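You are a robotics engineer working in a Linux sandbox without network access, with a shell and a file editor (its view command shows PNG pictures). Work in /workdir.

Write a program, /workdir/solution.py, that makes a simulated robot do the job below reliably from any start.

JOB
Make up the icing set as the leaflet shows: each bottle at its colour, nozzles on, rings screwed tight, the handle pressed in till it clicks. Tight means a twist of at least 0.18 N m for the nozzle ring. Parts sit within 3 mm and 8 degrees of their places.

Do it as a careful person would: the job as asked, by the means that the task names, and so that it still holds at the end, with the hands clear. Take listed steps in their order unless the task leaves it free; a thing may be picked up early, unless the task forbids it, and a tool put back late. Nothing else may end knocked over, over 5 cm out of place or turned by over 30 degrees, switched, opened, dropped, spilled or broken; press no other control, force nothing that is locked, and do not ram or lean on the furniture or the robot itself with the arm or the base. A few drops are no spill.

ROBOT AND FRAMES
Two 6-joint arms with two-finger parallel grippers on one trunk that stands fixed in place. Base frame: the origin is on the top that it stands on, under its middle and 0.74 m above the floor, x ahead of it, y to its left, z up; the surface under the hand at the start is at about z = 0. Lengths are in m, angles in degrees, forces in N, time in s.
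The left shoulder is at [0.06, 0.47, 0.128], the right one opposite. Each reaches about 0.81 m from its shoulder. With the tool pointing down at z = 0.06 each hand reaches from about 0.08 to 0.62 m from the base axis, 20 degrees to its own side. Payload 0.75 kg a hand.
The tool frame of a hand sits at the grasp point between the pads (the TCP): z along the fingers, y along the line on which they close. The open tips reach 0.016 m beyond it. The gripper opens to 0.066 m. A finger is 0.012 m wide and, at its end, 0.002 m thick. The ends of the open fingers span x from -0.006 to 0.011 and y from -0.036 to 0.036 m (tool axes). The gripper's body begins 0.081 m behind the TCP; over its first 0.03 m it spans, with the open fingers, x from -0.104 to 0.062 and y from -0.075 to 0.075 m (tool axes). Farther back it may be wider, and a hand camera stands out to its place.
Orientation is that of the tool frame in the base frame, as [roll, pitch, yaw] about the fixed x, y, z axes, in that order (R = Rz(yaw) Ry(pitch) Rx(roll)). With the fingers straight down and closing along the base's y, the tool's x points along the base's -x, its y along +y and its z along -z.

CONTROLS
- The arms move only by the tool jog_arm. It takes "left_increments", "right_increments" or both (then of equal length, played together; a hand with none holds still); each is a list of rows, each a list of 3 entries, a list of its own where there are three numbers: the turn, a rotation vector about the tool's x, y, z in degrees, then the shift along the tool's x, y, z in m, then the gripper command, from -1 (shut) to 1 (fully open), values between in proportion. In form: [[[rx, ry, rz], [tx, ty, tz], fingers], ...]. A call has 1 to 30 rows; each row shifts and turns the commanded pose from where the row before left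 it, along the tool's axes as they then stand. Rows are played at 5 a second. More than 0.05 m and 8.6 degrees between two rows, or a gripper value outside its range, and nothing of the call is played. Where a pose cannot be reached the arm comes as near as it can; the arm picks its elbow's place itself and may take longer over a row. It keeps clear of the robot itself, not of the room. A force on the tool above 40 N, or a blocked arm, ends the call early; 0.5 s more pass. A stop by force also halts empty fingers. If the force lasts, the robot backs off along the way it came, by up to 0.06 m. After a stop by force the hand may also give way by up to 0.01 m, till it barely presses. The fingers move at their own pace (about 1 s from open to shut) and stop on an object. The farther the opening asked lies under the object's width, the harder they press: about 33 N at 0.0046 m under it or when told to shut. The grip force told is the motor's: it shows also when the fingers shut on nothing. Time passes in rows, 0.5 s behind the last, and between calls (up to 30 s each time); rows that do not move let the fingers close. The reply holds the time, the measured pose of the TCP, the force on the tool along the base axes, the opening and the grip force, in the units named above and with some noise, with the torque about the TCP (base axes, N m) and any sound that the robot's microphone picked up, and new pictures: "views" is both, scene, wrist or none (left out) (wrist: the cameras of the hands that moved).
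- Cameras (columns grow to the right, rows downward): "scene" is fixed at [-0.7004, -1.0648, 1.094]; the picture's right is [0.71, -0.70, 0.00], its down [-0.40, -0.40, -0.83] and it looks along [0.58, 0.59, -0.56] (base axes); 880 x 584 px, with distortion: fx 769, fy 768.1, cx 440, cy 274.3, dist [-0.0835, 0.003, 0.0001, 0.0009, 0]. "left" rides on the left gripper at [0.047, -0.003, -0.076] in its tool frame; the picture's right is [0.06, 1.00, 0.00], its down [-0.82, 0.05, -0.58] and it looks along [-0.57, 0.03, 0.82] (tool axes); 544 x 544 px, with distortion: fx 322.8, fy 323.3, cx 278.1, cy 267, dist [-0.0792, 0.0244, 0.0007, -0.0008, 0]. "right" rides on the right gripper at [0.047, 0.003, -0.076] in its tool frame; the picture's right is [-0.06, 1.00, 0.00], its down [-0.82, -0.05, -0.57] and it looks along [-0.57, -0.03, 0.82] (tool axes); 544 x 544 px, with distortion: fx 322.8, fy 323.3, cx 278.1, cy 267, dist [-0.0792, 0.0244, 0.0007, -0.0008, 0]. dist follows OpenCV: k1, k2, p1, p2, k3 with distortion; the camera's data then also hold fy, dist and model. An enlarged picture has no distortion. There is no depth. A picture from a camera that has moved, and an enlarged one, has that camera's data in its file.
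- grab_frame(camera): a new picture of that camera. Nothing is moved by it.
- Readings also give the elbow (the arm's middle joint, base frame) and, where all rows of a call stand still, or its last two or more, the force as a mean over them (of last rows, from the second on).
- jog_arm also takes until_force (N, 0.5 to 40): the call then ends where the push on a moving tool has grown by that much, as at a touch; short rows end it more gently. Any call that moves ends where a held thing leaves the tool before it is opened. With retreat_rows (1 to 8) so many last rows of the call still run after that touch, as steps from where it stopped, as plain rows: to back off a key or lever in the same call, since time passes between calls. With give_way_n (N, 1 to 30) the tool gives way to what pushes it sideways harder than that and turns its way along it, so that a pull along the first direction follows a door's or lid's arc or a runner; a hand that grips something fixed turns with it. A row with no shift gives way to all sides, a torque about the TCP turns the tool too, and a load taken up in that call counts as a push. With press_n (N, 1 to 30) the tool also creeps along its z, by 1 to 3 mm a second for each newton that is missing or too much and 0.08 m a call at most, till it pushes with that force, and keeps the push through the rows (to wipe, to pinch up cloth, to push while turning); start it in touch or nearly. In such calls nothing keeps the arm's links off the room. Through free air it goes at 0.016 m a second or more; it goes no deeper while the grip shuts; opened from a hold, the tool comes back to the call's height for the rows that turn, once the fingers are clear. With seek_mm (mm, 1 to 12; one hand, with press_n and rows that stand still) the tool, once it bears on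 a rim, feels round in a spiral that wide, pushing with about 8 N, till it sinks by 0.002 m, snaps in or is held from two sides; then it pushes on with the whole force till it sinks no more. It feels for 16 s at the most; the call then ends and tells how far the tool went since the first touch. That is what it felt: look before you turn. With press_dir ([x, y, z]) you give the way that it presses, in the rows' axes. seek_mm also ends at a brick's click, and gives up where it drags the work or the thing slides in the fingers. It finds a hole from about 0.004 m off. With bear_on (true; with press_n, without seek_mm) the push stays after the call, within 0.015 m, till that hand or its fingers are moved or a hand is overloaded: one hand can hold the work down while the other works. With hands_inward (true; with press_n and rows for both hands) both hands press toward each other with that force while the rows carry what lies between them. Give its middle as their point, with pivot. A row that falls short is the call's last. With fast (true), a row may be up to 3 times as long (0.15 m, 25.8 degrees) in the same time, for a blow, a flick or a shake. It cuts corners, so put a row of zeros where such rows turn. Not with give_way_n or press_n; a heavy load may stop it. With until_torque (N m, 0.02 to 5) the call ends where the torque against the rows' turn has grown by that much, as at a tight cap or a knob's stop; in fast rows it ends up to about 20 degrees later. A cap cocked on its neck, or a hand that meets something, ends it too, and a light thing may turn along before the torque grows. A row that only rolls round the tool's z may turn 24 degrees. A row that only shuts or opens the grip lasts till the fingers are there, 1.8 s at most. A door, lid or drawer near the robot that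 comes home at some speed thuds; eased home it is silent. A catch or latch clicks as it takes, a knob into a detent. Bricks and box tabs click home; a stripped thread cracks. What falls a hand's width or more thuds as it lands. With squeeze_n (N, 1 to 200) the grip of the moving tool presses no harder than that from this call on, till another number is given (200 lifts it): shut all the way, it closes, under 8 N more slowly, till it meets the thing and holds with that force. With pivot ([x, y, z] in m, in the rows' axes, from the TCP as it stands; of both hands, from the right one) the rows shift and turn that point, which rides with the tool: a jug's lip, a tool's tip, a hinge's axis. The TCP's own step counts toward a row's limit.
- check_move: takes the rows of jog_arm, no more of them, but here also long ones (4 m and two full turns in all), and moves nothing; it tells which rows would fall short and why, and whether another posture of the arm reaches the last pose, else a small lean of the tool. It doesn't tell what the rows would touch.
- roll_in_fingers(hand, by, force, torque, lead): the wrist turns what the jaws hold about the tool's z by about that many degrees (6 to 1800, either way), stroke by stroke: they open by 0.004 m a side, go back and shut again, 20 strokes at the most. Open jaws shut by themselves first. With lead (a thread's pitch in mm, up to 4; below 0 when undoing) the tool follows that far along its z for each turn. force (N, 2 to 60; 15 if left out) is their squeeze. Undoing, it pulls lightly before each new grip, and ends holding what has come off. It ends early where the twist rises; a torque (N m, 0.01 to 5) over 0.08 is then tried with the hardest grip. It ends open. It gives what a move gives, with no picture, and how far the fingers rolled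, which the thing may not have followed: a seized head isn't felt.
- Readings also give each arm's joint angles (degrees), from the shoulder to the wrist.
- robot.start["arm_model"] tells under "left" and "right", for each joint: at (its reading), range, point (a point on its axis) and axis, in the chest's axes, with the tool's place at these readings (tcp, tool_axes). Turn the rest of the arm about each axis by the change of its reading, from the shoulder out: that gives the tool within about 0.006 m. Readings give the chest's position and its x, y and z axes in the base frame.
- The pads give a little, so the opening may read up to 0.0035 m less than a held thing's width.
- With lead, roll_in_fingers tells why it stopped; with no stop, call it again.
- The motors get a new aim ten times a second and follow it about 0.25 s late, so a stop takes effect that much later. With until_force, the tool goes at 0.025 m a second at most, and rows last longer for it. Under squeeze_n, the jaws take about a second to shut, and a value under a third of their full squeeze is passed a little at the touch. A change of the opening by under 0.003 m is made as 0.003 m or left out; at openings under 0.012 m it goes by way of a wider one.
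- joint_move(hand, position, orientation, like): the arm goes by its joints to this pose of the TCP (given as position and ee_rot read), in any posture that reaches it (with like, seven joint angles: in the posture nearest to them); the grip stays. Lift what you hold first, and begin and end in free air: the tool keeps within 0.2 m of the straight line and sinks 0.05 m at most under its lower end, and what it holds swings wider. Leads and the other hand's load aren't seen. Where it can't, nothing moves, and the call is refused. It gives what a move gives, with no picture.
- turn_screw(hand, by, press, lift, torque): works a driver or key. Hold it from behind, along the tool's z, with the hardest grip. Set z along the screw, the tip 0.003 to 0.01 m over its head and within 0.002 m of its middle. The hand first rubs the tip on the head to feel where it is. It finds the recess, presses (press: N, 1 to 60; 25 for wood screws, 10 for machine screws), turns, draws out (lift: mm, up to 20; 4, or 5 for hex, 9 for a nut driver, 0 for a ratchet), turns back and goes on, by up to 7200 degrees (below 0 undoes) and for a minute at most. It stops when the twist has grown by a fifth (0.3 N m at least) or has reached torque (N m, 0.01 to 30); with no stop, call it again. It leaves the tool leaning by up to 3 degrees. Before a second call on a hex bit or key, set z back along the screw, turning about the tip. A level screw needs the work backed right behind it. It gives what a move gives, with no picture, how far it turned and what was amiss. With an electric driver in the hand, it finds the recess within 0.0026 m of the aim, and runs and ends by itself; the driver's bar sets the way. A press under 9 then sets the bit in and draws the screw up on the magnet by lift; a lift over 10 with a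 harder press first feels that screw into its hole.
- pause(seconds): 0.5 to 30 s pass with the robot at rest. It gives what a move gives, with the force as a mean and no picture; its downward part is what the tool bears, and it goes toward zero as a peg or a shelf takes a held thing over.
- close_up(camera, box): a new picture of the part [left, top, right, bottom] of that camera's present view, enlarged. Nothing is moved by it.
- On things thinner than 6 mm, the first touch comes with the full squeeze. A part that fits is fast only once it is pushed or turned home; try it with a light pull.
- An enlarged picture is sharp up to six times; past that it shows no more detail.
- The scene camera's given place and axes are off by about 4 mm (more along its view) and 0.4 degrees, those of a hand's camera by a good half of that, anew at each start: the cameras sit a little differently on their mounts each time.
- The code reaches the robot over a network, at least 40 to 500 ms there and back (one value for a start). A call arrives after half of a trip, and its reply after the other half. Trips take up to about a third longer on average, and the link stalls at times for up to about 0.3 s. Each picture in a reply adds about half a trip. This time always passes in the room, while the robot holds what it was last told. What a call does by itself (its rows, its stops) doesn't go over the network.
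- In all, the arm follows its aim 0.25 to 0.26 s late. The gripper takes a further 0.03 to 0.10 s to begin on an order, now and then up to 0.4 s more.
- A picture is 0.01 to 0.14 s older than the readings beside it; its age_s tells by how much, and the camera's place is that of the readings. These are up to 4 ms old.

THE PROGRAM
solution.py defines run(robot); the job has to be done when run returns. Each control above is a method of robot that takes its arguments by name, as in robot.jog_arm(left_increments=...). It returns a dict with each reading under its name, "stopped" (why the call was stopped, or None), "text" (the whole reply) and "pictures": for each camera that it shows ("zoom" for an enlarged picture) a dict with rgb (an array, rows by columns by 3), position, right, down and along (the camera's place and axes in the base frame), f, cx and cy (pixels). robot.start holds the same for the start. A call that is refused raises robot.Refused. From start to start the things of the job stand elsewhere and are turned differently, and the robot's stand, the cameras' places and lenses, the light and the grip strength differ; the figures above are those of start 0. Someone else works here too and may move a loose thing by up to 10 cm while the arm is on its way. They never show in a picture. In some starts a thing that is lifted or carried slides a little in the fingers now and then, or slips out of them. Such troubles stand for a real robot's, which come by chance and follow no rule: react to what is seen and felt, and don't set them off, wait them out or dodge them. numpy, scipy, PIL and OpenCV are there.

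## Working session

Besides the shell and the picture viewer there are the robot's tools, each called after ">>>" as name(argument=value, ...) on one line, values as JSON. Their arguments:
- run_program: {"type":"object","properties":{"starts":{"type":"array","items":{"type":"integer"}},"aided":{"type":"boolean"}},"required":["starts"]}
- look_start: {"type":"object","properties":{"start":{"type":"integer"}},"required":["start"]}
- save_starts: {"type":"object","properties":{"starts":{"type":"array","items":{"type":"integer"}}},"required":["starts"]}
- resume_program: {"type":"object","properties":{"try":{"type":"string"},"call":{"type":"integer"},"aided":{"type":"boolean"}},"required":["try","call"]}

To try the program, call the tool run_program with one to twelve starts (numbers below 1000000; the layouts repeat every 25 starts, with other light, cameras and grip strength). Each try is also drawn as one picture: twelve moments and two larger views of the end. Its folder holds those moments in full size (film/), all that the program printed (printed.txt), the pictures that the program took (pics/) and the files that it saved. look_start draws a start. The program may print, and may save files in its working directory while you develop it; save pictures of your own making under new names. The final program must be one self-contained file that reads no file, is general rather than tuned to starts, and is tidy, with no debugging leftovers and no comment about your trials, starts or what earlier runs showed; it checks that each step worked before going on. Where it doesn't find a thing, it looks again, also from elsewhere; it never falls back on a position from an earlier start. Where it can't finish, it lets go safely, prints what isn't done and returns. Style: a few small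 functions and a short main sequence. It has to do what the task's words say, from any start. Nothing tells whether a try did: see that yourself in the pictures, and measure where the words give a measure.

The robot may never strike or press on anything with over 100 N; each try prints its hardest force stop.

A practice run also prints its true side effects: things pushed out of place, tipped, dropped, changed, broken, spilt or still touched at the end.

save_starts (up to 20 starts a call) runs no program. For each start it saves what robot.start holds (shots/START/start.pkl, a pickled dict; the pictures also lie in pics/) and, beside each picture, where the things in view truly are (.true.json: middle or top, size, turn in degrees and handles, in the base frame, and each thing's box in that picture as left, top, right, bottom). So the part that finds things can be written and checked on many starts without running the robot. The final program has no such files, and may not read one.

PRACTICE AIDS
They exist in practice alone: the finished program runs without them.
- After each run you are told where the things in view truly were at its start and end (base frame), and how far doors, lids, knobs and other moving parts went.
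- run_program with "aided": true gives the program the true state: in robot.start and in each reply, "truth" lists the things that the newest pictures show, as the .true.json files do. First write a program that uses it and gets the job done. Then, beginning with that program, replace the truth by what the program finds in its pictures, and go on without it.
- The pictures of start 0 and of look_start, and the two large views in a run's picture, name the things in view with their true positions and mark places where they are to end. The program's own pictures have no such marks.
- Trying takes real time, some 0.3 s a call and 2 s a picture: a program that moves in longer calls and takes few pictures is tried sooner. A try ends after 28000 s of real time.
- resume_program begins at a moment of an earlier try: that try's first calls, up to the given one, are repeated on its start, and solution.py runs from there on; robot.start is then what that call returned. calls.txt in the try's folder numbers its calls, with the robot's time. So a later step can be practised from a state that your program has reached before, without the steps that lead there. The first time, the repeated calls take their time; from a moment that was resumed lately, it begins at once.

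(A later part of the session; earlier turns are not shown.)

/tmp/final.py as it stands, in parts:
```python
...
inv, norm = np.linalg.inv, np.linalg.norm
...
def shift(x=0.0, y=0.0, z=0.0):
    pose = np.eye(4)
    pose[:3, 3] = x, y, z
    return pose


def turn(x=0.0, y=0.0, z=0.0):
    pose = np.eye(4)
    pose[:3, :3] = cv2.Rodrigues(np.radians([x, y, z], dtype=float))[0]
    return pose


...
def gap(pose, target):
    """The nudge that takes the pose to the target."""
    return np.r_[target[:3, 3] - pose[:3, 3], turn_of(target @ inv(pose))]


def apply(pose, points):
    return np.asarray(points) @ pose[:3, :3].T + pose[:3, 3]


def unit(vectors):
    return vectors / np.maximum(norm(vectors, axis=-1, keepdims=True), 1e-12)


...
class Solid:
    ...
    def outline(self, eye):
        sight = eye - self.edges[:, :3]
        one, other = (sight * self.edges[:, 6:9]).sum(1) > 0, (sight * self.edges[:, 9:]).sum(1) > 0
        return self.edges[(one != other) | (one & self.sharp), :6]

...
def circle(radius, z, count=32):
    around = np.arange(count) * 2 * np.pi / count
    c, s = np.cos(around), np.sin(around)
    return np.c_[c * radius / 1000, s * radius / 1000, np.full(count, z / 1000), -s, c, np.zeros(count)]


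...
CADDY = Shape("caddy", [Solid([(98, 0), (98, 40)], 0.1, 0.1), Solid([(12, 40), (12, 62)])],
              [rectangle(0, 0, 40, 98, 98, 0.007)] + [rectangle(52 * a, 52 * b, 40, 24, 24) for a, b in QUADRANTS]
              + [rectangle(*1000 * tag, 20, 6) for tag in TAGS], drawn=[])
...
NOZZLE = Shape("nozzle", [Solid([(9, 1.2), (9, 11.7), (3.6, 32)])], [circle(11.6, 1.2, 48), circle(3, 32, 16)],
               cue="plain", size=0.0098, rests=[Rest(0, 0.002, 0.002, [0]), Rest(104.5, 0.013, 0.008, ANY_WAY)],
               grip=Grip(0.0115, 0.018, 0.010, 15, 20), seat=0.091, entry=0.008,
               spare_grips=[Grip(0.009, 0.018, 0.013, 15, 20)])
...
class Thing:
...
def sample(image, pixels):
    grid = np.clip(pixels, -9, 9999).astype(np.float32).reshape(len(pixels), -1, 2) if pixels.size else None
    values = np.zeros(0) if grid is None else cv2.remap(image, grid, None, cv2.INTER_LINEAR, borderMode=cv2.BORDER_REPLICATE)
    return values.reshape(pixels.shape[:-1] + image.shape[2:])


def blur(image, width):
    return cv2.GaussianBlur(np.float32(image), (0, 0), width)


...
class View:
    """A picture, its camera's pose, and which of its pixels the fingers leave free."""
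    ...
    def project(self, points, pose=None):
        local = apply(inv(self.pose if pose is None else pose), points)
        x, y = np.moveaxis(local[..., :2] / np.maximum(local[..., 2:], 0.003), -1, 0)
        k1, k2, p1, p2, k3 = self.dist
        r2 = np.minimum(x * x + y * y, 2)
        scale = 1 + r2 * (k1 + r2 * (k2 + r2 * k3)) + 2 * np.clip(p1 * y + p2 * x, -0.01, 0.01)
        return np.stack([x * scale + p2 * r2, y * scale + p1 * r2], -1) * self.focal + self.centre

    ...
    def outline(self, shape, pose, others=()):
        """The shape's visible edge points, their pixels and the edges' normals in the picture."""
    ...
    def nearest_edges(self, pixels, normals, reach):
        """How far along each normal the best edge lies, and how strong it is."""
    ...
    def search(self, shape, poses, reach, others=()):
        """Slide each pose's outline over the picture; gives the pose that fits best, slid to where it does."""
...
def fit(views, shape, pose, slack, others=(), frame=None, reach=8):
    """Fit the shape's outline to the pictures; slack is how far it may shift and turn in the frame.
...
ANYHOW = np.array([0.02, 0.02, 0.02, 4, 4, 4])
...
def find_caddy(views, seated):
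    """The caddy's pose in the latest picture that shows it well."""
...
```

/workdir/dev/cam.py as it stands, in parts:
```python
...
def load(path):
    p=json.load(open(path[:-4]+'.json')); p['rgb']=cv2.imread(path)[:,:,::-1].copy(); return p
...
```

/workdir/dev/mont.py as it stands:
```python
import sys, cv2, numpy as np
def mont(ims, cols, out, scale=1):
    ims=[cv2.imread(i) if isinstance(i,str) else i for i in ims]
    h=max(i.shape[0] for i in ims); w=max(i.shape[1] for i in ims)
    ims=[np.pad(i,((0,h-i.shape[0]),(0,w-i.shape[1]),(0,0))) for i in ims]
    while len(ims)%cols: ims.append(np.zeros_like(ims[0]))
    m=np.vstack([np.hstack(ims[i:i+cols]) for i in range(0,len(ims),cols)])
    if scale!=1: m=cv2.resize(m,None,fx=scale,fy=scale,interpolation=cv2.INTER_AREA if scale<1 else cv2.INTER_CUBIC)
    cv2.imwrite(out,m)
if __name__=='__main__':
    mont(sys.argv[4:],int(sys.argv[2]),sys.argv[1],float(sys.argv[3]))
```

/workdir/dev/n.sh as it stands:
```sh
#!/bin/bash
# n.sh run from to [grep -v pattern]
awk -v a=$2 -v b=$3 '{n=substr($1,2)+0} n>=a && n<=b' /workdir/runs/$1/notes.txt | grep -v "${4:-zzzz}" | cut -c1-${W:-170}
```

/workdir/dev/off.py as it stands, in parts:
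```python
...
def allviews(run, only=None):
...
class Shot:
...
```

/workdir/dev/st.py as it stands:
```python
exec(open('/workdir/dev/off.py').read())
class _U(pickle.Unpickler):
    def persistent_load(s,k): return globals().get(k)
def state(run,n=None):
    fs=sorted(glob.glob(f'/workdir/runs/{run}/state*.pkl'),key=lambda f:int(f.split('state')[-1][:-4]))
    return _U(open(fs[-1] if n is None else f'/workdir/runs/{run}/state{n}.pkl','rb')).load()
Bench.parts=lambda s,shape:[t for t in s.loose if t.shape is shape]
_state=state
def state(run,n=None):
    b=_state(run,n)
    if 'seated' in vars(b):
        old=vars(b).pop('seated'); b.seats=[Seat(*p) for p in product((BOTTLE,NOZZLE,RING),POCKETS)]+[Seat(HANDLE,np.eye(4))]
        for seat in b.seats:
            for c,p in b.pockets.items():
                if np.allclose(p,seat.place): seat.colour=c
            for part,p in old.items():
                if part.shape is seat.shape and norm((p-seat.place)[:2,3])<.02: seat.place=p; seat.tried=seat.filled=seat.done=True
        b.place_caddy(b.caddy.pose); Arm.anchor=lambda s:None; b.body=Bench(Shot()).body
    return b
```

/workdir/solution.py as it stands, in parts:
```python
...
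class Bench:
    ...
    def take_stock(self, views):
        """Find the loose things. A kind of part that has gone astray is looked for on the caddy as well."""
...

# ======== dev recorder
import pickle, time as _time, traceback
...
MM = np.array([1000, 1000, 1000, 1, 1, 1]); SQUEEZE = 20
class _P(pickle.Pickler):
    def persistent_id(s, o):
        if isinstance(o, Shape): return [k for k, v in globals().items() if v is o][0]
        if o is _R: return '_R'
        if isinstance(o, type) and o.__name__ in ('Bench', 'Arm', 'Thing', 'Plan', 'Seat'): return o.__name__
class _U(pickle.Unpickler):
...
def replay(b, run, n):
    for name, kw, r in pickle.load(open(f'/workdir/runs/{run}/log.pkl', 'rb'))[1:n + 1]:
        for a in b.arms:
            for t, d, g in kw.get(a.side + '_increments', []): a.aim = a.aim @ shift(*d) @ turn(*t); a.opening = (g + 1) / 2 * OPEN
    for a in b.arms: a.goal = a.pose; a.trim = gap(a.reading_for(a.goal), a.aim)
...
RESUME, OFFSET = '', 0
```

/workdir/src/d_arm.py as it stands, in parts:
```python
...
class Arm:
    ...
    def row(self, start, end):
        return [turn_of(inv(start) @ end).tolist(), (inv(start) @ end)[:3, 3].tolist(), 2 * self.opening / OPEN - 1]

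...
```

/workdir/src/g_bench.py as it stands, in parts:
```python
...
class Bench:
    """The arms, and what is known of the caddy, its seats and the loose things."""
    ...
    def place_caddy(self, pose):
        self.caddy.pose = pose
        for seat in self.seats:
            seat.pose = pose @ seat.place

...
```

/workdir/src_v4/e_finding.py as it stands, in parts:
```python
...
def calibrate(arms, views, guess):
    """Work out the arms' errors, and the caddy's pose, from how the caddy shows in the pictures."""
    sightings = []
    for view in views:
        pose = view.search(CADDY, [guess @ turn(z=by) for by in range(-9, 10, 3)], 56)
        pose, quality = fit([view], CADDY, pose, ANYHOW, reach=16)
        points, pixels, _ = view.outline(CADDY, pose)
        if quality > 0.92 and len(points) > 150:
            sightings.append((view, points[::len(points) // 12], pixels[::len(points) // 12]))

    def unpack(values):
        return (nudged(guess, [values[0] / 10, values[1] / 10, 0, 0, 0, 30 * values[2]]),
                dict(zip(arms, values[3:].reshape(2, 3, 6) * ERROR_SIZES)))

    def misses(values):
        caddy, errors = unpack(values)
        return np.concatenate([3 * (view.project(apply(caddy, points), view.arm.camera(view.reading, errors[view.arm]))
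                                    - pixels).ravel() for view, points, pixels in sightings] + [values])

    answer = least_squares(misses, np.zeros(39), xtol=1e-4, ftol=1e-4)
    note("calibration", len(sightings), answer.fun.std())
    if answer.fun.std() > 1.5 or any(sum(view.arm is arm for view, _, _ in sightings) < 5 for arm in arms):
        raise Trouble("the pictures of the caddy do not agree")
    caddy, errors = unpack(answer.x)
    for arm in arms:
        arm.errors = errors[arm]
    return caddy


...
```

```bash
cd /workdir; grep -H calibration runs/03[12]_*/notes.txt | sed 's/runs.03._start//; s/.notes.txt//; s/calibration//' | tr '\n' ';'; echo; W=330 dev/n.sh 032_start400 712 870 'travel\|lower\| caddy\|carry\|find\|seat\|STATE'; echo;  W=520 dev/n.sh 032_start405 60 62; W=330 dev/n.sh 032_start405 360 520 'travel\|lower\| caddy\|seat\|STATE\|settle';  W=330 dev/n.sh 032_start405 1010 1090 'travel\|lower\| caddy\|seat\|STATE\|settle'; cat dev/off.py
```

```text
301:[61]  18 0.537;302:[61]  15 0.575;306:[61]  15 0.537;307:[61]  16 0.468;308:[61]  15 0.418;316:[61]  15 0.45;318:[61]  15 0.601;319:[61]  14 0.452;320:[60]  16 0.428;321:[61]  15 0.362;400:[61]  11 0.365;400:[122]  11 0.423;400:[183]  13 0.388;400:[244]  11 0.406;400:[305]  11 0.478;400:[366]  12 0.483;400:[427]  12 0.388;400:[488]  14 0.447;403:[61]  16 0.435;405:[61]  16 0.457;409:[61]  13 0.399;410:[61]  15 0.427;411:[61]  15 0.464;414:[61]  17 0.486;415:[61]  16 0.346;417:[60]  16 0.388;424:[61]  16 0.391;
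[712] TAKE nozzle left 20 0.00145
[719]  measure nozzle 0.444 [ 9.8  1.1  0.   0.   0.  -0. ] 
[719] TROUBLE the nozzle is not where it should be
[785] STOCK [('leaflet', [661.0, 14.0, 135.0], 1), ('ring', [366.0, -207.0, 9.0], 0), ('ring', [231.0, -286.0, 9.0], 0), ('ring', [183.0, -218.0, 9.0], 0), ('ring', [161.0, -118.0, 9.0], 0), ('handle', [124.0, 257.0, 11.0], 86), ('block', [138.0, 217.0, 14.0], 0), ('nozzle', [402.0, 158.0, 7.0], 104), ('nozzle', [303.0, 212.0, 1
[789] TAKE nozzle left 30 0.000512
[793]  measure nozzle 0.684 [ 1.  -1.2 -0.2 -0.1 -0.1 -0.1] 
[794]    settle 0.02 [-0.9 -0.4 -0.3] [-0.1 -0.1  0. ]
[795]    settle 0 [-1.8  0.8 -0.7] [ 0.2  0.1 -0.2]
[796]    settle 0 [-1.3  0.7 -0.7] [-0.   0.4  0.1]
[797]    settle 0 [-0.3  0.7 -0.6] [0.  0.1 0. ]
[798]  width 0 1.6
[798] TROUBLE the fingers missed the nozzle
[864] STOCK [('leaflet', [661.0, 15.0, 135.0], 1), ('ring', [366.0, -207.0, 9.0], 0), ('ring', [231.0, -286.0, 9.0], 0), ('ring', [183.0, -218.0, 9.0], 0), ('ring', [161.0, -118.0, 9.0], 0), ('handle', [124.0, 257.0, 12.0], 86), ('block', [138.0, 217.0, 14.0], 0), ('nozzle', [315.0, 203.0, 15.0], 0), ('nozzle', [398.0, 156.0, 16
[867] TAKE nozzle left -20 0.000181

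[61] calibration 16 0.457
[61] find bottle 0.86+0.45
[61] find bottle 0.91+0.45
[61] find bottle 0.86+0.45
[61] find bottle 0.89+0.45
[61] find ring 0.88+0.45 0.87+0.45 0.87+0.45 0.85+0.45
[61] find handle 0.79+0.45
[61] find block
[61] find nozzle 0.70+0.45 0.67+0.45 0.65+0.44 0.63+0.39
[61] STOCK [('leaflet', [669.0, -10.0, 135.0], 1), ('yellow bottle', [461.0, 145.0, 51.0], 0), ('green bottle', [487.0, 247.0, 51.0], 0), ('blue bottle', [447.0, -196.0, 50.0], 0), ('pink bottle', [489.0, -325.0, 51.0], 0), ('ring', [196.0, -129.0, 9.0], 0), ('ring', [168.0, -279.0, 9.0], 0), ('ring', [234.0, -205.0, 9.0], 0), ('ring', [230.0, -300.0, 9.0], 0), ('handle', [284.0, 303.0, 75.0], 0), ('nozzle', [192.0, 240.0, 16.0], 0), ('nozzle', [184.0, 140.0, 15.0], 0), ('nozzle', [336.0, 153.0, 16.0], 0), ('nozzle
[62] STATE  cpu 36 sim 148
[363] TAKE ring left 10 0.00708
[367]  measure ring 0.364 [ 0.3  0.4  0.  -0.  -0.  -0.4] 
[367] TROUBLE the ring is not where it should be
[415] find ring 0.92+0.45 0.90+0.45 0.86+0.45 0.84+0.45
[415] find handle 0.83+0.45
[415] STOCK [('leaflet', [668.0, -10.0, 135.0], 1), ('ring', [275.0, -165.0, 9.0], 0), ('ring', [234.0, -205.0, 9.0], 0), ('ring', [230.0, -299.0, 9.0], 0), ('ring', [168.0, -278.0, 9.0], 0), ('handle', [284.0, 303.0, 74.0], 0), ('block', [284.0, 303.0, 14.0], 0)]
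[420] TAKE ring right 20 0.00588
[424]  measure ring 0.964 [-0.5 -0.2  0.2  0.   0.   0.1] 
[427]  width 34.3 19.4
[429]  in hand 0.969 [-0.3  0.7  0.   0.  -0.3 -0. ] 34.3 
[429]  carry -1
[429] TROUBLE the ring cannot be put there as it is held
[433] SET DOWN [200. -50.   0.] 1
[433]  carry 0.00897
[437]  in hand 0.969 [ 0.6  0.   0.2  0.   0.1 -0. ] 34.3 
[441]  in hand 0.959 [-0.1 -0.2  0.3  0.   0.2 -0. ] 34.3 
[513] find ring 0.89+0.45 0.86+0.45 0.86+0.45 0.84+0.45 0.57+0.22
[513] find block 0.64+0.28
[513] STOCK [('leaflet', [669.0, -10.0, 135.0], 1), ('ring', [274.0, -165.0, 9.0], 0), ('ring', [168.0, -279.0, 9.0], 0), ('ring', [202.0, -49.0, 9.0], 0), ('ring', [230.0, -300.0, 9.0], 0), ('block', [284.0, 306.0, 14.0], 0)]
[1011]  measure ring 0.895 [-0.1 -0.2  0.2 -0.4 -0.1  0.1] 
[1011] ring at 91.7
[1012] TROUBLE a handle is not to be seen
[1079] find handle 0.81+0.45
[1079] STOCK [('leaflet', [669.0, -10.0, 135.0], 1), ('handle', [284.0, 303.0, 74.0], 0), ('block', [284.0, 303.0, 14.0], 0)]
[1082] TAKE handle left 20 0.00973
[1086]  measure handle 0.931 [ 0.4  0.1 -0.9  0.1  0.2  0.3] 
[1090]  width 28.3 33.4
"""offline helpers: exec src, replay runs"""
import glob, pickle, json, sys, os, time
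sys.path.insert(0,'/workdir/dev')
for f in sorted(glob.glob('/workdir/src/*.py')): exec(compile(open(f).read(), f, 'exec'))
from mont import mont
np.set_printoptions(precision=1, suppress=True, linewidth=200)
def note(*a): print(*[f"{x:.3g}" if isinstance(x,float) else x for x in a])
def loadpic(path):
    p=json.load(open(path[:-4]+'.json')); p['rgb']=cv2.imread(path)[:,:,::-1].copy(); return p
def loadlog(run):
    log=pickle.load(open(f'/workdir/runs/{run}/log.pkl','rb'))
    files={}
    for f in sorted(glob.glob(f'/workdir/runs/{run}/pics/*.png'), key=lambda f:int(os.path.basename(f).split('_')[0])):
        files.setdefault(os.path.basename(f)[:-4].split('_')[1],[]).append(f)
    for name,kw,r in log:
        if isinstance(r,dict):
            for c,p in r.get('pictures',{}).items():
                p['file']=files[c].pop(0) if files.get(c) else None
    return log
def withrgb(r):
    r=dict(r); r['pictures']={c:dict(p,rgb=cv2.imread(p['file'])[:,:,::-1].copy()) for c,p in r.get('pictures',{}).items()}; return r
class Fake:
    class Refused(Exception): pass
    def __init__(s,run): s.log=loadlog(run); s.start=withrgb(s.log[0][2]); s.next=None
    def grab_frame(s,camera): return withrgb(s.next)
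def allviews(run, only=None):
    R=Fake(run); arms={k:Arm(R,k) for k in ('left','right')}; out=[]
    for i,(name,kw,r) in enumerate(R.log[1:],1):
        if not isinstance(r,dict): continue
        if name=='grab_frame' and kw['camera'] in arms:
            if only is not None and i not in only: continue
            R.next=r; v=arms[kw['camera']].look(); v.file=r['pictures'][kw['camera']]['file']; v.call=i; out.append(v)
        else:
            for a in arms.values():
                if a.side+'_position' in r: a.reply=r
    return R,arms,out
def truth(s):
    return json.load(open('/workdir/dev/truth.json'))[str(s%25)]
def draw(v,items,img=None,z=1,others=()):
    img=cv2.imread(v.file) if img is None else img
    if z!=1: img=cv2.resize(img,None,fx=z,fy=z,interpolation=cv2.INTER_CUBIC)
    for sh,pose,col in items:
        for p in v.outline(sh,pose,others)[1]:
            q=np.int32(((p+.5)*z-.5).round()); cv2.circle(img,(int(q[0]),int(q[1])),0 if z<3 else 1,col,-1)
    return img
def calibrated(s):
    R,arms,V=allviews(f'010_start{s}'); P,E=pickle.load(open('/workdir/dev/cal2.pkl','rb'))[s]
    for k in arms: arms[k].errors=E[k]
    for v in V: v.pose=v.arm.camera(v.reading,v.arm.errors)
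    c=[t for t in truth(s) if t['name']=='icing caddy'][0]; P0=shift(*c['centre'][:2])@turn(z=c['yaw'])
    return R,arms,V,P,P@inv(P0)
MM = np.array([1000, 1000, 1000, 1, 1, 1])

class Shot:
    class Refused(Exception): pass
    def __init__(s,n=0): s.start=pickle.load(open(f'/workdir/shots/{n}/start.pkl','rb'))
```

```bash
cd /workdir && cat > dev/f1.py <<'EOF'
exec(open('/workdir/dev/off.py').read())
R,arms,V=allviews('032_start400',range(0,62))
g=find_caddy(V[:12],[]); ims=[]
for v in V:
    pose = v.search(CADDY, [g @ turn(z=by) for by in range(-9, 10, 3)], 56)
    pose, q = fit([v], CADDY, pose, ANYHOW, reach=16)
    pts,px,nr=v.outline(CADDY,pose)
    if len(pts)>150:
        o,s=v.nearest_edges(px,nr,2)
        print(v.call,v.arm.side[0],len(pts),'%.2f weak %.2f off %.2f'%(q,(s<.025).mean(),((s>.025)&(abs(o)>1)).mean()),end='; ')
        if q<.92:
            im=cv2.imread(v.file)
            for p,a,b in zip(px,o,s):
                if b<.025 or abs(a)>1: cv2.circle(im,tuple(np.int32(p.round()).tolist()),2,(0,0,255) if b<.025 else (0,255,255),-1)
            ims.append(im)
cv2.imwrite('/tmp/m.png',np.hstack(ims[-3:]))
EOF
python3 dev/f1.py
```

```text
Traceback (most recent call last):
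  File "/workdir/dev/f1.py", line 2, in <module>
    R,arms,V=allviews('032_start400',range(0,62))
             ~~~~~~~~^^^^^^^^^^^^^^^^^^^^^^^^^^^^
  File "<string>", line 27, in allviews
  File "/workdir/src/d_arm.py", line 25, in __init__
    self.anchor()
    ~~~~~~~~~~~^^
  File "/workdir/src/d_arm.py", line 147, in anchor
    self.reply = self.robot.joint_move(hand=self.side, position=self.aim[:3, 3].tolist(), orientation=angles.tolist(),
                 ^^^^^^^^^^^^^^^^^^^^^
AttributeError: 'Fake' object has no attribute 'joint_move'
```

View /tmp/m.png

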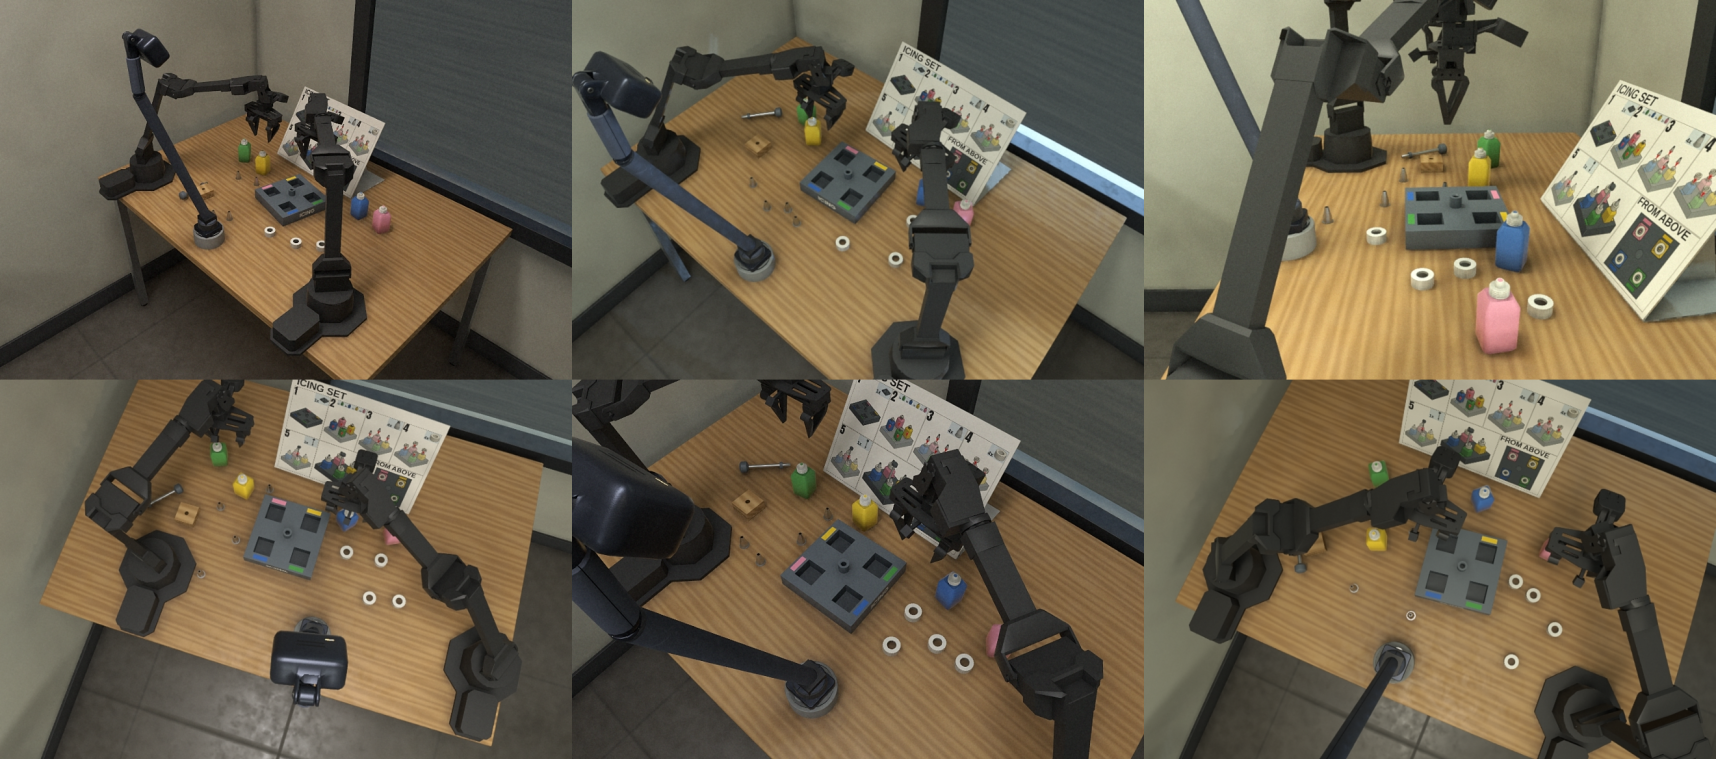

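```bash
cd /workdir && cat dev/hand.py; echo "Arm.anchor=lambda s:None" >> dev/off.py; python3 dev/f1.py
```

```text
"""dataset of in-hand looks: holds(run) -> list of dict(shape, arm, held, calls, lowered)"""
exec(open('/workdir/dev/st.py').read())
import re
Arm.anchor=lambda s:None
SH=dict(bottle=BOTTLE,nozzle=NOZZLE,ring=RING,handle=HANDLE)
def setreply(R,arm,c):
    for i in range(c,-1,-1):
        r=R.log[i][2]
        if isinstance(r,dict) and arm.side+'_position' in r and R.log[i][0]!='grab_frame': arm.reply=r; return
def viewat(R,arm,c):
    setreply(R,arm,c); arm.robot=R; R.next=R.log[c][2]; v=arm.look(); v.file=R.next['pictures'][arm.side]['file']; v.call=c; return v
def holds(run):
    R=Fake(run); out=[]; cur=None
    for l in open(f'/workdir/runs/{run}/notes.txt'):
        m=re.match(r'\[(\d+)\] +(.*)',l)
        if not m: continue
        c,t=int(m[1]),m[2]
        if t.startswith('STATE'): b=state(run,c); cur=None
        elif t.startswith('TAKE'):
            w=t.split(); sh=[SH[x] for x in w if x in SH][0]; arm=[a for a in b.arms if a.side in w][0]; cur=dict(R=R,run=run,shape=sh,arm=arm,calls=[],lowered=[],bench=b); low=False
        elif cur and t.startswith('measure') and 'part' not in cur:
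            setreply(R,arm,c); p=min(b.parts(sh),key=lambda p:norm((p.middle-arm.pose[:3,3])[:2]))
            g=np.array(t.split('[')[1].split(']')[0].split(),float)/MM; p.pose=nudged(p.pose,g); cur['part']=p
        elif cur and t.startswith('width') and 'held' not in cur:
            setreply(R,arm,c); h=inv(arm.pose)@cur['part'].pose; h[1,3]-=apply(h,[0,0,sh.grip.height])[1]; cur['held']=h; out.append(cur)
        elif cur and t.startswith('lower'): low=True
        elif cur and t.startswith('in hand'): cur['calls'].append(c); cur['lowered'].append(low)
    return out
RUNS=[f'024_start{s}' for s in (1,2,3,6,7,8,9,10,23)]
def survey_views(run,lo=0,hi=62,n=None):
    R=Fake(run); b=state(run,n); A={a.side:a for a in b.arms}
    return b,[viewat(R,A[kw['camera']],i) for i,(nm,kw,r) in enumerate(R.log) if nm=='grab_frame' and lo<=i<=hi]
7 l 228 0.91 weak 0.00 off 0.09; 19 r 205 1.00 weak 0.00 off 0.00; 21 r 318 1.00 weak 0.00 off 0.00; 33 l 393 0.85 weak 0.04 off 0.10; 35 l 373 0.94 weak 0.00 off 0.06; 37 l 359 0.94 weak 0.00 off 0.06; 39 l 359 0.90 weak 0.00 off 0.10; 41 l 398 0.84 weak 0.03 off 0.15; 43 l 358 0.94 weak 0.00 off 0.05; 48 r 396 1.00 weak 0.00 off 0.00; 50 r 376 1.00 weak 0.00 off 0.00; 52 r 365 0.99 weak 0.00 off 0.00; 54 r 332 1.00 weak 0.00 off 0.01; 56 r 376 0.98 weak 0.00 off 0.02; 58 r 350 1.00 weak 0.00 off 0.00; 
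```

View /tmp/m.png

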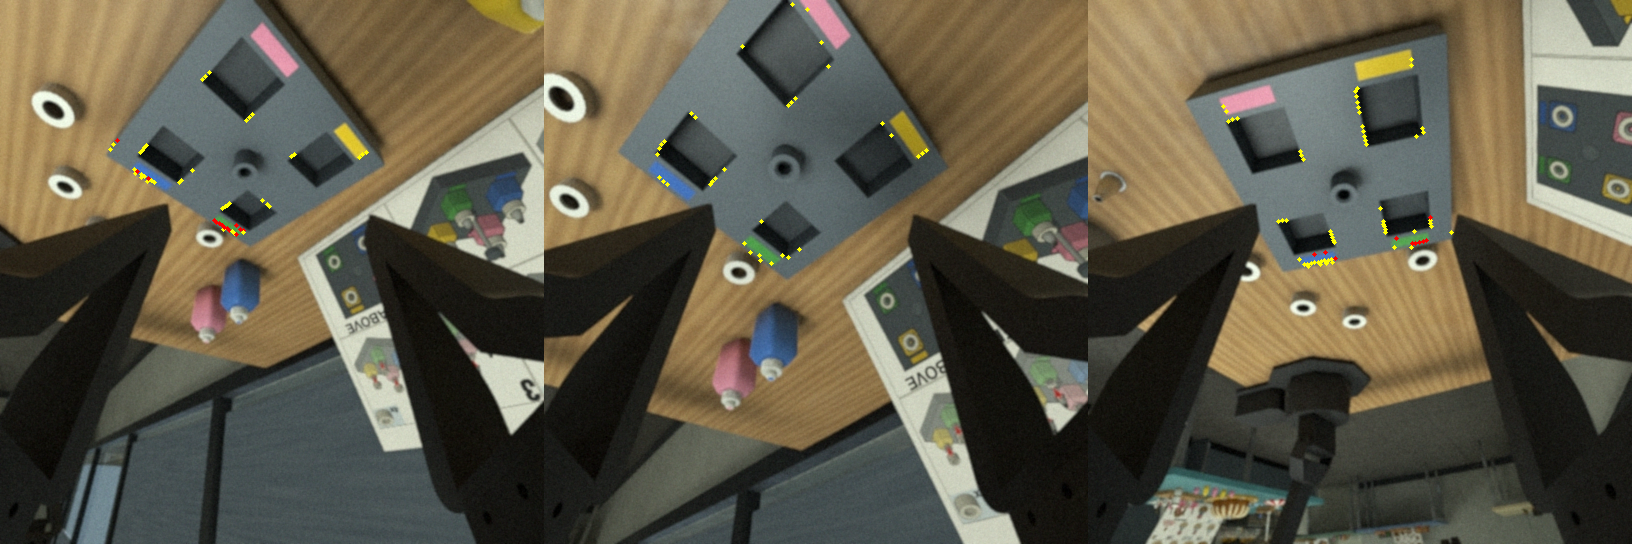

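```bash
cd /workdir && mkdir -p data && cat > dev/replay.py <<'EOF'
# replay.py run: replays a recorded run with its own code; dumps the inputs of fit() and take_stock() to data/run.pkl
import sys,pickle,glob,os,cv2,numpy as np
run=sys.argv[1]; G={'__name__':'sol'}
exec(open(f'/workdir/runs/{run}/solution.py').read().split('# ======== dev recorder')[0],G)
log=pickle.load(open(f'/workdir/runs/{run}/log.pkl','rb')); files={}
for f in sorted(glob.glob(f'/workdir/runs/{run}/pics/*.png'), key=lambda f:int(os.path.basename(f).split('_')[0])):
    files.setdefault(os.path.basename(f)[:-4].split('_')[1],[]).append(f)
class R:
    class Refused(Exception): pass
    n=0; log=[0]
    def reply(s):
        r=dict(log[s.n][2]); r['pictures']={c:dict(p,file=files[c].pop(0)) for c,p in r.get('pictures',{}).items()}
        for p in r['pictures'].values(): s.pic=dict(p); p['rgb']=cv2.imread(p['file'])[:,:,::-1].copy()
        return r
    def __getattr__(s,name):
        def call(**kw):
            s.n+=1; assert log[s.n][0]==name,(s.n,name,log[s.n][0])
            if isinstance(log[s.n][2],str): raise s.Refused(log[s.n][2])
            return s.reply()
        return call
r=R(); r.start=r.reply(); D=dict(views={},fits=[],stocks=[])
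nm=lambda sh:[k for k,v in G.items() if v is sh][0]
th=lambda T:[(nm(t.shape),t.pose.copy(),t.colour) for t in T]
G.update(note=lambda*a:0,said=lambda r:'',save_state=lambda*a:r.pause(),start_bench=G['Bench'],OFFSET=0,_R=r,truth_near=lambda p:'',MM=1,print=lambda*a:0)
look,fit,stock=G['Arm'].look,G['fit'],G['Bench'].take_stock
def look2(a):
    v=look(a); v.call=r.n; D['views'][r.n]=dict(pic=r.pic,png=open(r.pic['file'],'rb').read(),free=np.packbits(v.free),side=a.side,reading=v.reading); return v
def fit2(views,shape,pose,slack,others=(),frame=None,reach=8):
    out=fit(views,shape,pose,slack,others,frame,reach); f=sys._getframe(1)
    while f.f_code.co_name[0]=='<': f=f.f_back
    if f.f_code.co_name!='match': D['fits'].append(dict(by=f.f_code.co_name,call=r.n,views=[(v.call,v.pose.copy()) for v in views],shape=nm(shape),pose=pose.copy(),slack=slack,others=th(others),frame=frame,reach=reach,out=out))
    return out
def stock2(b,views):
    stock(b,views); D['stocks'].append(dict(call=r.n,views=[(v.call,v.pose.copy()) for v in views],caddy=b.caddy.pose.copy(),body=th(b.body),seats=[(s.colour,s.place.copy(),s.tried,s.filled) for s in b.seats],out=th(b.loose)))
G['Arm'].look,G['fit'],G['Bench'].take_stock=look2,fit2,stock2
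try: G['run'](r)
except AssertionError as e: print(run,'diverged',e)
pickle.dump(D,open(f'/workdir/data/{run}.pkl','wb')); print(run[-3:],r.n,len(log)-1,end='; ')
EOF
export OMP_NUM_THREADS=1 OPENBLAS_NUM_THREADS=1; (cd runs; ls -d 031_* 032_*) | xargs -P2 -n1 python3 dev/replay.py
```

```text
302 856 856; 301 850 850; 307 870 870; 306 912 912; 308 888 888; 316 834 834; 318 807 807; 319 875 875; 
Still running in the background as job /tmp/bash_jobs.1000/2c21888a923d (pid 2852).
```

```bash
cd /workdir && cat > dev/ds.py <<'EOF'
exec(open('/workdir/dev/off.py').read())
class DS:
    def __init__(s,run): s.run=run; s.D=pickle.load(open(glob.glob(f'/workdir/data/*{run}.pkl')[0],'rb')); s.c={}
    def rgb(s,call): return cv2.imdecode(np.frombuffer(s.D['views'][call]['png'],np.uint8),1)[:,:,::-1].copy()
    def view(s,call,pose):
        if call not in s.c:
            if len(s.c)>30: s.c.clear()
            d=s.D['views'][call]; v=View(dict(d['pic'],rgb=s.rgb(call)),pose); v.free=np.unpackbits(d['free'])[:544*544].reshape(544,544); v.side=d['side']; v.call=call; v.reading=d['reading']; s.c[call]=v
        s.c[call].pose=pose; return s.c[call]
    def views(s,e): return [s.view(*a) for a in e['views']]
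    def bench(s,e):
        b=Bench(Shot()); b.body=th(e['body'])
        for st,(c,p,t,f) in zip(b.seats,e['seats']): st.colour,st.place,st.tried,st.filled=c,p,t,f
        b.place_caddy(e['caddy']); return b
    def refit(s,e): return fit(s.views(e),globals()[e['shape']],e['pose'],e['slack'],th(e['others']),e['frame'],e['reach'])
def th(T): return [Thing(globals()[n],p,c) for n,p,c in T]
ALL=[f[-7:-4] for f in sorted(glob.glob('/workdir/data/*.pkl'))]
def setrun(n):
    global note
    note=(lambda*a:0) if not n else (lambda*a:print(*a))
setrun(0)
EOF
while [ ! -f /tmp/bash_jobs.1000/2c21888a923d/rc ]; do sleep 5; done; cat /tmp/bash_jobs.1000/2c21888a923d/std*; echo
cat > dev/f2.py <<'EOF'
exec(open('/workdir/dev/ds.py').read())
# edge width (sigma, px) of each camera from the caddy's edges
for run in ALL:
    d=DS(run); out={}
    for e in [e for e in d.D['fits'] if e['by']=='calibrate' and e['out'][1]>.8][:18]:
        v=d.views(e)[0]; _,px,nr=v.outline(CADDY,e['out'][0]); st=np.arange(-4,4.1,.5)
        p=sample(np.float32(d.rgb(v.call)),px[:,None]+nr[:,None]*st[:,None]); c=p[:,-1]-p[:,0]; ok=norm(c,axis=1)>70
        sl=((p[:,2:]-p[:,:-2])*unit(c)[:,None]).sum(-1).max(1)
        out.setdefault(v.side,[]).extend((norm(c,axis=1)/sl/2.507)[ok])
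    print(run,*['%.2f'%np.median(x) for x in out.values()],end='; ')
EOF
python3 dev/f2.py
```

```text
302 856 856; 301 850 850; 307 870 870; 306 912 912; 308 888 888; 316 834 834; 318 807 807; 319 875 875; 321 926 926; 320 1144 1144; 403 813 813; 400 1465 1465; 409 822 822; 410 849 849; 405 1137 1137; 411 873 873; 414 852 852; 415 872 872; 417 838 838; 424 871 871; 
301 0.86 0.65; 302 0.68 0.96; 306 1.03 0.81; 307 0.86 0.97; 308 0.70 0.73; 316 0.70 0.75; 318 0.89 0.85; 319 1.13 0.75; 320 0.83 0.70; 321 0.82 0.64; 400 1.26 0.82; 403 1.11 0.79; 405 0.98 0.95; 409 1.22 0.82; 410 0.82 1.17; 411 0.71 0.75; 414 0.82 1.07; 415 0.84 0.76; 417 0.81 0.77; 424 0.69 0.78; 
```

```bash
cd /workdir && cat > dev/f3.py <<'EOF'
exec(open('/workdir/dev/ds.py').read())
import collections
init=View.__init__; MODE='A'
def init2(s,p,pose):
    init(s,p,pose); I=p['rgb']+20.0; s.alt={'A':(s.log,None),'B':(blur(I,.7),blur(I,3)),'C':(blur(np.sqrt(I)*.1826,.7),None),'D':(blur(I,.55),blur(I,4))}
View.__init__=init2
def ne(self, pixels, normals, reach):
    steps = np.arange(-reach - 1, reach + 1.1, 0.5)
    probes = pixels[:, None] + normals[:, None] * steps[:, None]
    a,b=self.alt[MODE]; profile = sample(a, probes)
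    slope = norm((profile[:, 2:] - profile[:, :-2])/(1 if b is None else sample(b,probes)[:,1:-1]), axis=-1) * sample(self.free, probes)[:, 1:-1]
    before, here, after, steps = slope[:, :-2], slope[:, 1:-1], slope[:, 2:], steps[2:-2]
    peaks = here * (here > before) * (here >= after)
    best = np.arange(len(pixels)), ((np.minimum(peaks, 0.1) + 0.1 * peaks) * np.exp(-0.5 * (steps / reach) ** 2)).argmax(1)
    between = (after - before)[best] / np.maximum((2 * here - before - after)[best], 1e-6)
    return steps[best[1]] + 0.25 * np.clip(between, -1, 1), peaks[best]
View.nearest_edges=ne
Q=collections.defaultdict(list)
for run,side in [a.split(':') for a in sys.argv[1:]]:
    d=DS(run); seen=set()
    for e in d.D['fits']:
        if e['by'] not in('calibrate','measure','look_in_hand') or e['out'][1]<.55 or d.D['views'][e['views'][0][0]]['side'][0]!=side or e['views'][0][0] in seen or (e['by']=='calibrate' and e['call']>130): continue
        seen.add(e['views'][0][0]); row=[]
        for MODE in 'ABCD':
            p,q=d.refit(e); row.append([q,*(gap(e['out'][0],p)[:3]*1000),d.refit(dict(e,pose=shift(.03,.04)@e['pose'],others=[],frame=None))[1]])
        Q[e['by'][:5],e['shape']].append(row)
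for k,v in sorted(Q.items()):
    v=np.array(v); print(*k,len(v),*['| %s q %.2f min %.2f no %.2f dz %.1f dxy %.1f'%(m,np.median(v[:,i,0]),v[:,i,0].min(),v[:,i,4].mean(),v[:,i,3].mean(),norm(v[:,i,1:3],axis=1).mean()) for i,m in enumerate('ABCD')])
EOF
export OMP_NUM_THREADS=1 OPENBLAS_NUM_THREADS=1; python3 dev/f3.py 400:l 409:l 410:r 319:l 403:l > /tmp/o1 & python3 dev/f3.py 302:l 308:l 316:l 411:l 321:r > /tmp/o2; wait; echo blurry; cat /tmp/o1; echo sharp; cat /tmp/o2
```

```text
blurry
calib CADDY 57 | A q 0.94 min 0.56 no 0.28 dz 0.0 dxy 0.0 | B q 0.97 min 0.55 no 0.29 dz -0.1 dxy 0.3 | C q 0.98 min 0.53 no 0.27 dz -0.0 dxy 0.4 | D q 0.98 min 0.58 no 0.34 dz -0.0 dxy 0.5
look_ BOTTLE 43 | A q 0.78 min 0.62 no 0.26 dz 0.0 dxy 0.0 | B q 0.78 min 0.64 no 0.26 dz -0.0 dxy 0.1 | C q 0.77 min 0.62 no 0.19 dz -0.0 dxy 0.2 | D q 0.79 min 0.65 no 0.35 dz -0.0 dxy 0.1
look_ HANDLE 17 | A q 0.90 min 0.70 no 0.27 dz 0.0 dxy 0.0 | B q 0.90 min 0.73 no 0.26 dz 0.0 dxy 0.1 | C q 0.89 min 0.68 no 0.23 dz 0.0 dxy 0.1 | D q 0.91 min 0.73 no 0.33 dz 0.0 dxy 0.2
look_ NOZZLE 49 | A q 0.64 min 0.55 no 0.19 dz 0.0 dxy 0.0 | B q 0.63 min 0.49 no 0.19 dz 0.0 dxy 0.1 | C q 0.63 min 0.49 no 0.12 dz 0.0 dxy 0.1 | D q 0.66 min 0.49 no 0.27 dz 0.0 dxy 0.1
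look_ RING 24 | A q 0.93 min 0.83 no 0.20 dz 0.0 dxy 0.0 | B q 0.94 min 0.84 no 0.19 dz -0.0 dxy 0.0 | C q 0.94 min 0.85 no 0.16 dz -0.0 dxy 0.0 | D q 0.95 min 0.85 no 0.25 dz -0.0 dxy 0.0
measu BOTTLE 20 | A q 0.81 min 0.69 no 0.26 dz 0.0 dxy 0.0 | B q 0.83 min 0.75 no 0.27 dz -0.1 dxy 0.1 | C q 0.83 min 0.78 no 0.21 dz -0.2 dxy 0.1 | D q 0.84 min 0.75 no 0.35 dz -0.2 dxy 0.1
measu HANDLE 12 | A q 0.84 min 0.72 no 0.31 dz 0.0 dxy 0.0 | B q 0.85 min 0.72 no 0.30 dz 0.0 dxy 0.1 | C q 0.78 min 0.50 no 0.27 dz 0.0 dxy 0.6 | D q 0.86 min 0.55 no 0.35 dz 0.0 dxy 0.3
measu NOZZLE 26 | A q 0.72 min 0.60 no 0.24 dz 0.0 dxy 0.0 | B q 0.72 min 0.54 no 0.25 dz 0.1 dxy 0.2 | C q 0.71 min 0.53 no 0.18 dz 0.1 dxy 0.2 | D q 0.75 min 0.60 no 0.32 dz 0.2 dxy 0.1
measu RING 77 | A q 0.88 min 0.79 no 0.21 dz 0.0 dxy 0.0 | B q 0.89 min 0.80 no 0.21 dz -0.1 dxy 0.1 | C q 0.90 min 0.81 no 0.17 dz -0.1 dxy 0.1 | D q 0.90 min 0.80 no 0.28 dz -0.1 dxy 0.1
sharp
calib CADDY 48 | A q 1.00 min 0.60 no 0.27 dz 0.0 dxy 0.0 | B q 1.00 min 0.60 no 0.26 dz 0.0 dxy 0.1 | C q 1.00 min 0.60 no 0.25 dz 0.1 dxy 0.1 | D q 1.00 min 0.60 no 0.30 dz 0.1 dxy 0.1
look_ BOTTLE 41 | A q 0.84 min 0.62 no 0.19 dz 0.0 dxy 0.0 | B q 0.84 min 0.62 no 0.19 dz -0.0 dxy 0.0 | C q 0.83 min 0.64 no 0.15 dz -0.0 dxy 0.1 | D q 0.85 min 0.62 no 0.26 dz -0.0 dxy 0.0
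look_ HANDLE 17 | A q 0.91 min 0.76 no 0.22 dz 0.0 dxy 0.0 | B q 0.92 min 0.76 no 0.22 dz -0.0 dxy 0.0 | C q 0.91 min 0.74 no 0.21 dz 0.0 dxy 0.1 | D q 0.93 min 0.79 no 0.26 dz 0.0 dxy 0.1
look_ NOZZLE 52 | A q 0.69 min 0.55 no 0.20 dz 0.0 dxy 0.0 | B q 0.69 min 0.57 no 0.20 dz 0.0 dxy 0.0 | C q 0.68 min 0.59 no 0.17 dz 0.0 dxy 0.1 | D q 0.72 min 0.61 no 0.26 dz 0.0 dxy 0.1
look_ RING 32 | A q 0.94 min 0.86 no 0.21 dz 0.0 dxy 0.0 | B q 0.94 min 0.88 no 0.20 dz -0.0 dxy 0.0 | C q 0.94 min 0.86 no 0.16 dz -0.0 dxy 0.0 | D q 0.94 min 0.89 no 0.27 dz -0.0 dxy 0.0
measu BOTTLE 20 | A q 0.89 min 0.80 no 0.25 dz 0.0 dxy 0.0 | B q 0.89 min 0.79 no 0.24 dz -0.0 dxy 0.0 | C q 0.90 min 0.83 no 0.20 dz -0.1 dxy 0.0 | D q 0.90 min 0.82 no 0.30 dz -0.1 dxy 0.0
measu HANDLE 13 | A q 0.86 min 0.58 no 0.26 dz 0.0 dxy 0.0 | B q 0.87 min 0.56 no 0.26 dz -0.0 dxy 0.1 | C q 0.86 min 0.58 no 0.25 dz 0.0 dxy 0.1 | D q 0.91 min 0.56 no 0.29 dz 0.0 dxy 0.1
measu NOZZLE 26 | A q 0.80 min 0.66 no 0.19 dz 0.0 dxy 0.0 | B q 0.81 min 0.66 no 0.19 dz 0.1 dxy 0.0 | C q 0.80 min 0.65 no 0.15 dz 0.1 dxy 0.0 | D q 0.81 min 0.69 no 0.24 dz 0.1 dxy 0.1
measu RING 97 | A q 0.93 min 0.85 no 0.24 dz 0.0 dxy 0.0 | B q 0.93 min 0.85 no 0.25 dz -0.0 dxy 0.0 | C q 0.94 min 0.86 no 0.22 dz -0.1 dxy 0.0 | D q 0.94 min 0.86 no 0.30 dz -0.0 dxy 0.0
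```

```bash
cd /workdir && cat > dev/f4.py <<'EOF'
exec(open('/workdir/dev/ds.py').read())
import collections
S=collections.defaultdict(list); bad=[]; good=[]; sh=collections.defaultdict(list)
for run in ALL:
    d=DS(run); st=d.D['stocks'][0]; P=dict(st['views'])
    for e in d.D['fits']:
        if e['by']=='shows': sh[e['shape']].append(e['out'][1])
        if e['by']=='calibrate' and e['call']==st['call']:
            v=d.views(e)[0]; pts,px,_=v.outline(CADDY,e['out'][0])
            if len(pts)>150:
                m=norm(v.project(apply(st['caddy'],pts),P[v.call])-px,axis=1).max()
                (bad if m>1.2 else good).append((round(e['out'][1],2),round(m,1),run))
        if e['by'] in('measure','look_in_hand','shows') and e['shape']=='NOZZLE' and e['out'][1]>.55:
            for v in d.views(e):
                pts,px,nr=v.outline(NOZZLE,e['out'][0],th(e['others'])); o,s=v.nearest_edges(px,nr,2)
                r,z=norm(pts[:,:2],axis=1)*1000,pts[:,2]*1000
                out=np.sign(((v.project(apply(e['out'][0],pts*[1.05,1.05,1]))-px)*nr).sum(1))
                for a,b,c,f in zip(r,z,o*out,s):
                    k='flange' if a>10.5 else 'foot' if b<1.3 else 'cyl' if b<11.6 else 'shoulder' if b<11.8 else 'cone' if b<31.9 else 'tip' if a>3.3 else 'hole'
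                    S[e['by'][:5]+('T' if e['pose'][2,3]<.02 else ''),k].append((abs(c)<1 and f>.025,c,f))
print('bad',[(float(a),float(b)) for a,b,_ in sorted(bad)[-12:]]); print('good',[(float(a),float(b),c) for a,b,c in sorted(good)[:14]])
for k,v in sh.items(): print(k,np.sort(v)[:6]*100)
for k,v in sorted(S.items()): v=np.array(v); print(*k,len(v),'on %.2f off %.2f str %.2f'%(v[:,0].mean(),np.median(v[v[:,2]>.025,1]),np.median(v[:,2])))
EOF
python3 dev/f4.py
```

```text
bad [(0.4, 120.2), (0.46, 27.6), (0.5, 16.6), (0.56, 23.5), (0.68, 8.0), (0.7, 30.6), (0.81, 6.0), (0.92, 1.9), (0.97, 1.8), (0.98, 1.3)]
good [(0.82, 1.0, '409'), (0.86, 0.9, '400'), (0.89, 0.6, '400'), (0.9, 0.4, '409'), (0.91, 0.5, '319'), (0.92, 0.2, '409'), (0.92, 0.4, '400'), (0.92, 0.6, '400'), (0.93, 0.2, '405'), (0.93, 0.3, '410'), (0.93, 0.3, '414'), (0.93, 0.4, '306'), (0.93, 0.6, '409'), (0.94, 0.2, '321')]
BOTTLE [70.5 72.  73.2 73.3 75.  75.5]
NOZZLE [64.8 65.1 66.2 67.2 67.5 68.6]
RING [42.2 44.6 52.2]
look_ cone 6694 on 0.63 off 0.13 str 0.55
look_ cyl 53 on 0.79 off 0.36 str 0.14
look_ flange 8916 on 0.87 off -0.01 str 0.22
look_ foot 5693 on 0.92 off 0.04 str 0.15
look_ hole 9888 on 0.50 off 0.13 str 0.14
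look_ shoulder 120 on 0.63 off 0.10 str 0.24
look_ tip 19750 on 0.62 off 0.03 str 0.20
measu cone 3300 on 0.83 off 0.01 str 0.20
measu cyl 1920 on 0.91 off -0.01 str 0.14
measu flange 5817 on 0.79 off 0.00 str 0.20
measu foot 2185 on 0.87 off -0.08 str 0.16
measu hole 2560 on 0.64 off 0.12 str 0.24
measu shoulder 1501 on 0.83 off 0.04 str 0.25
measu tip 5120 on 0.61 off -0.28 str 0.23
measuT cone 3432 on 0.69 off -0.00 str 0.13
measuT cyl 1920 on 0.99 off -0.01 str 0.21
measuT flange 5680 on 0.95 off 0.05 str 0.24
measuT foot 2245 on 0.98 off -0.03 str 0.21
measuT hole 2560 on 0.63 off -0.31 str 0.44
measuT shoulder 1257 on 0.86 off -0.08 str 0.12
measuT tip 5120 on 0.51 off -0.28 str 0.34
shows cone 4839 on 0.80 off -0.02 str 0.14
shows cyl 3250 on 0.82 off -0.05 str 0.16
shows flange 9540 on 0.83 off 0.04 str 0.26
shows foot 3807 on 0.77 off -0.18 str 0.16
shows hole 4101 on 0.71 off -0.09 str 0.46
shows shoulder 1984 on 0.87 off -0.10 str 0.28
shows tip 8190 on 0.63 off -0.54 str 0.42
```

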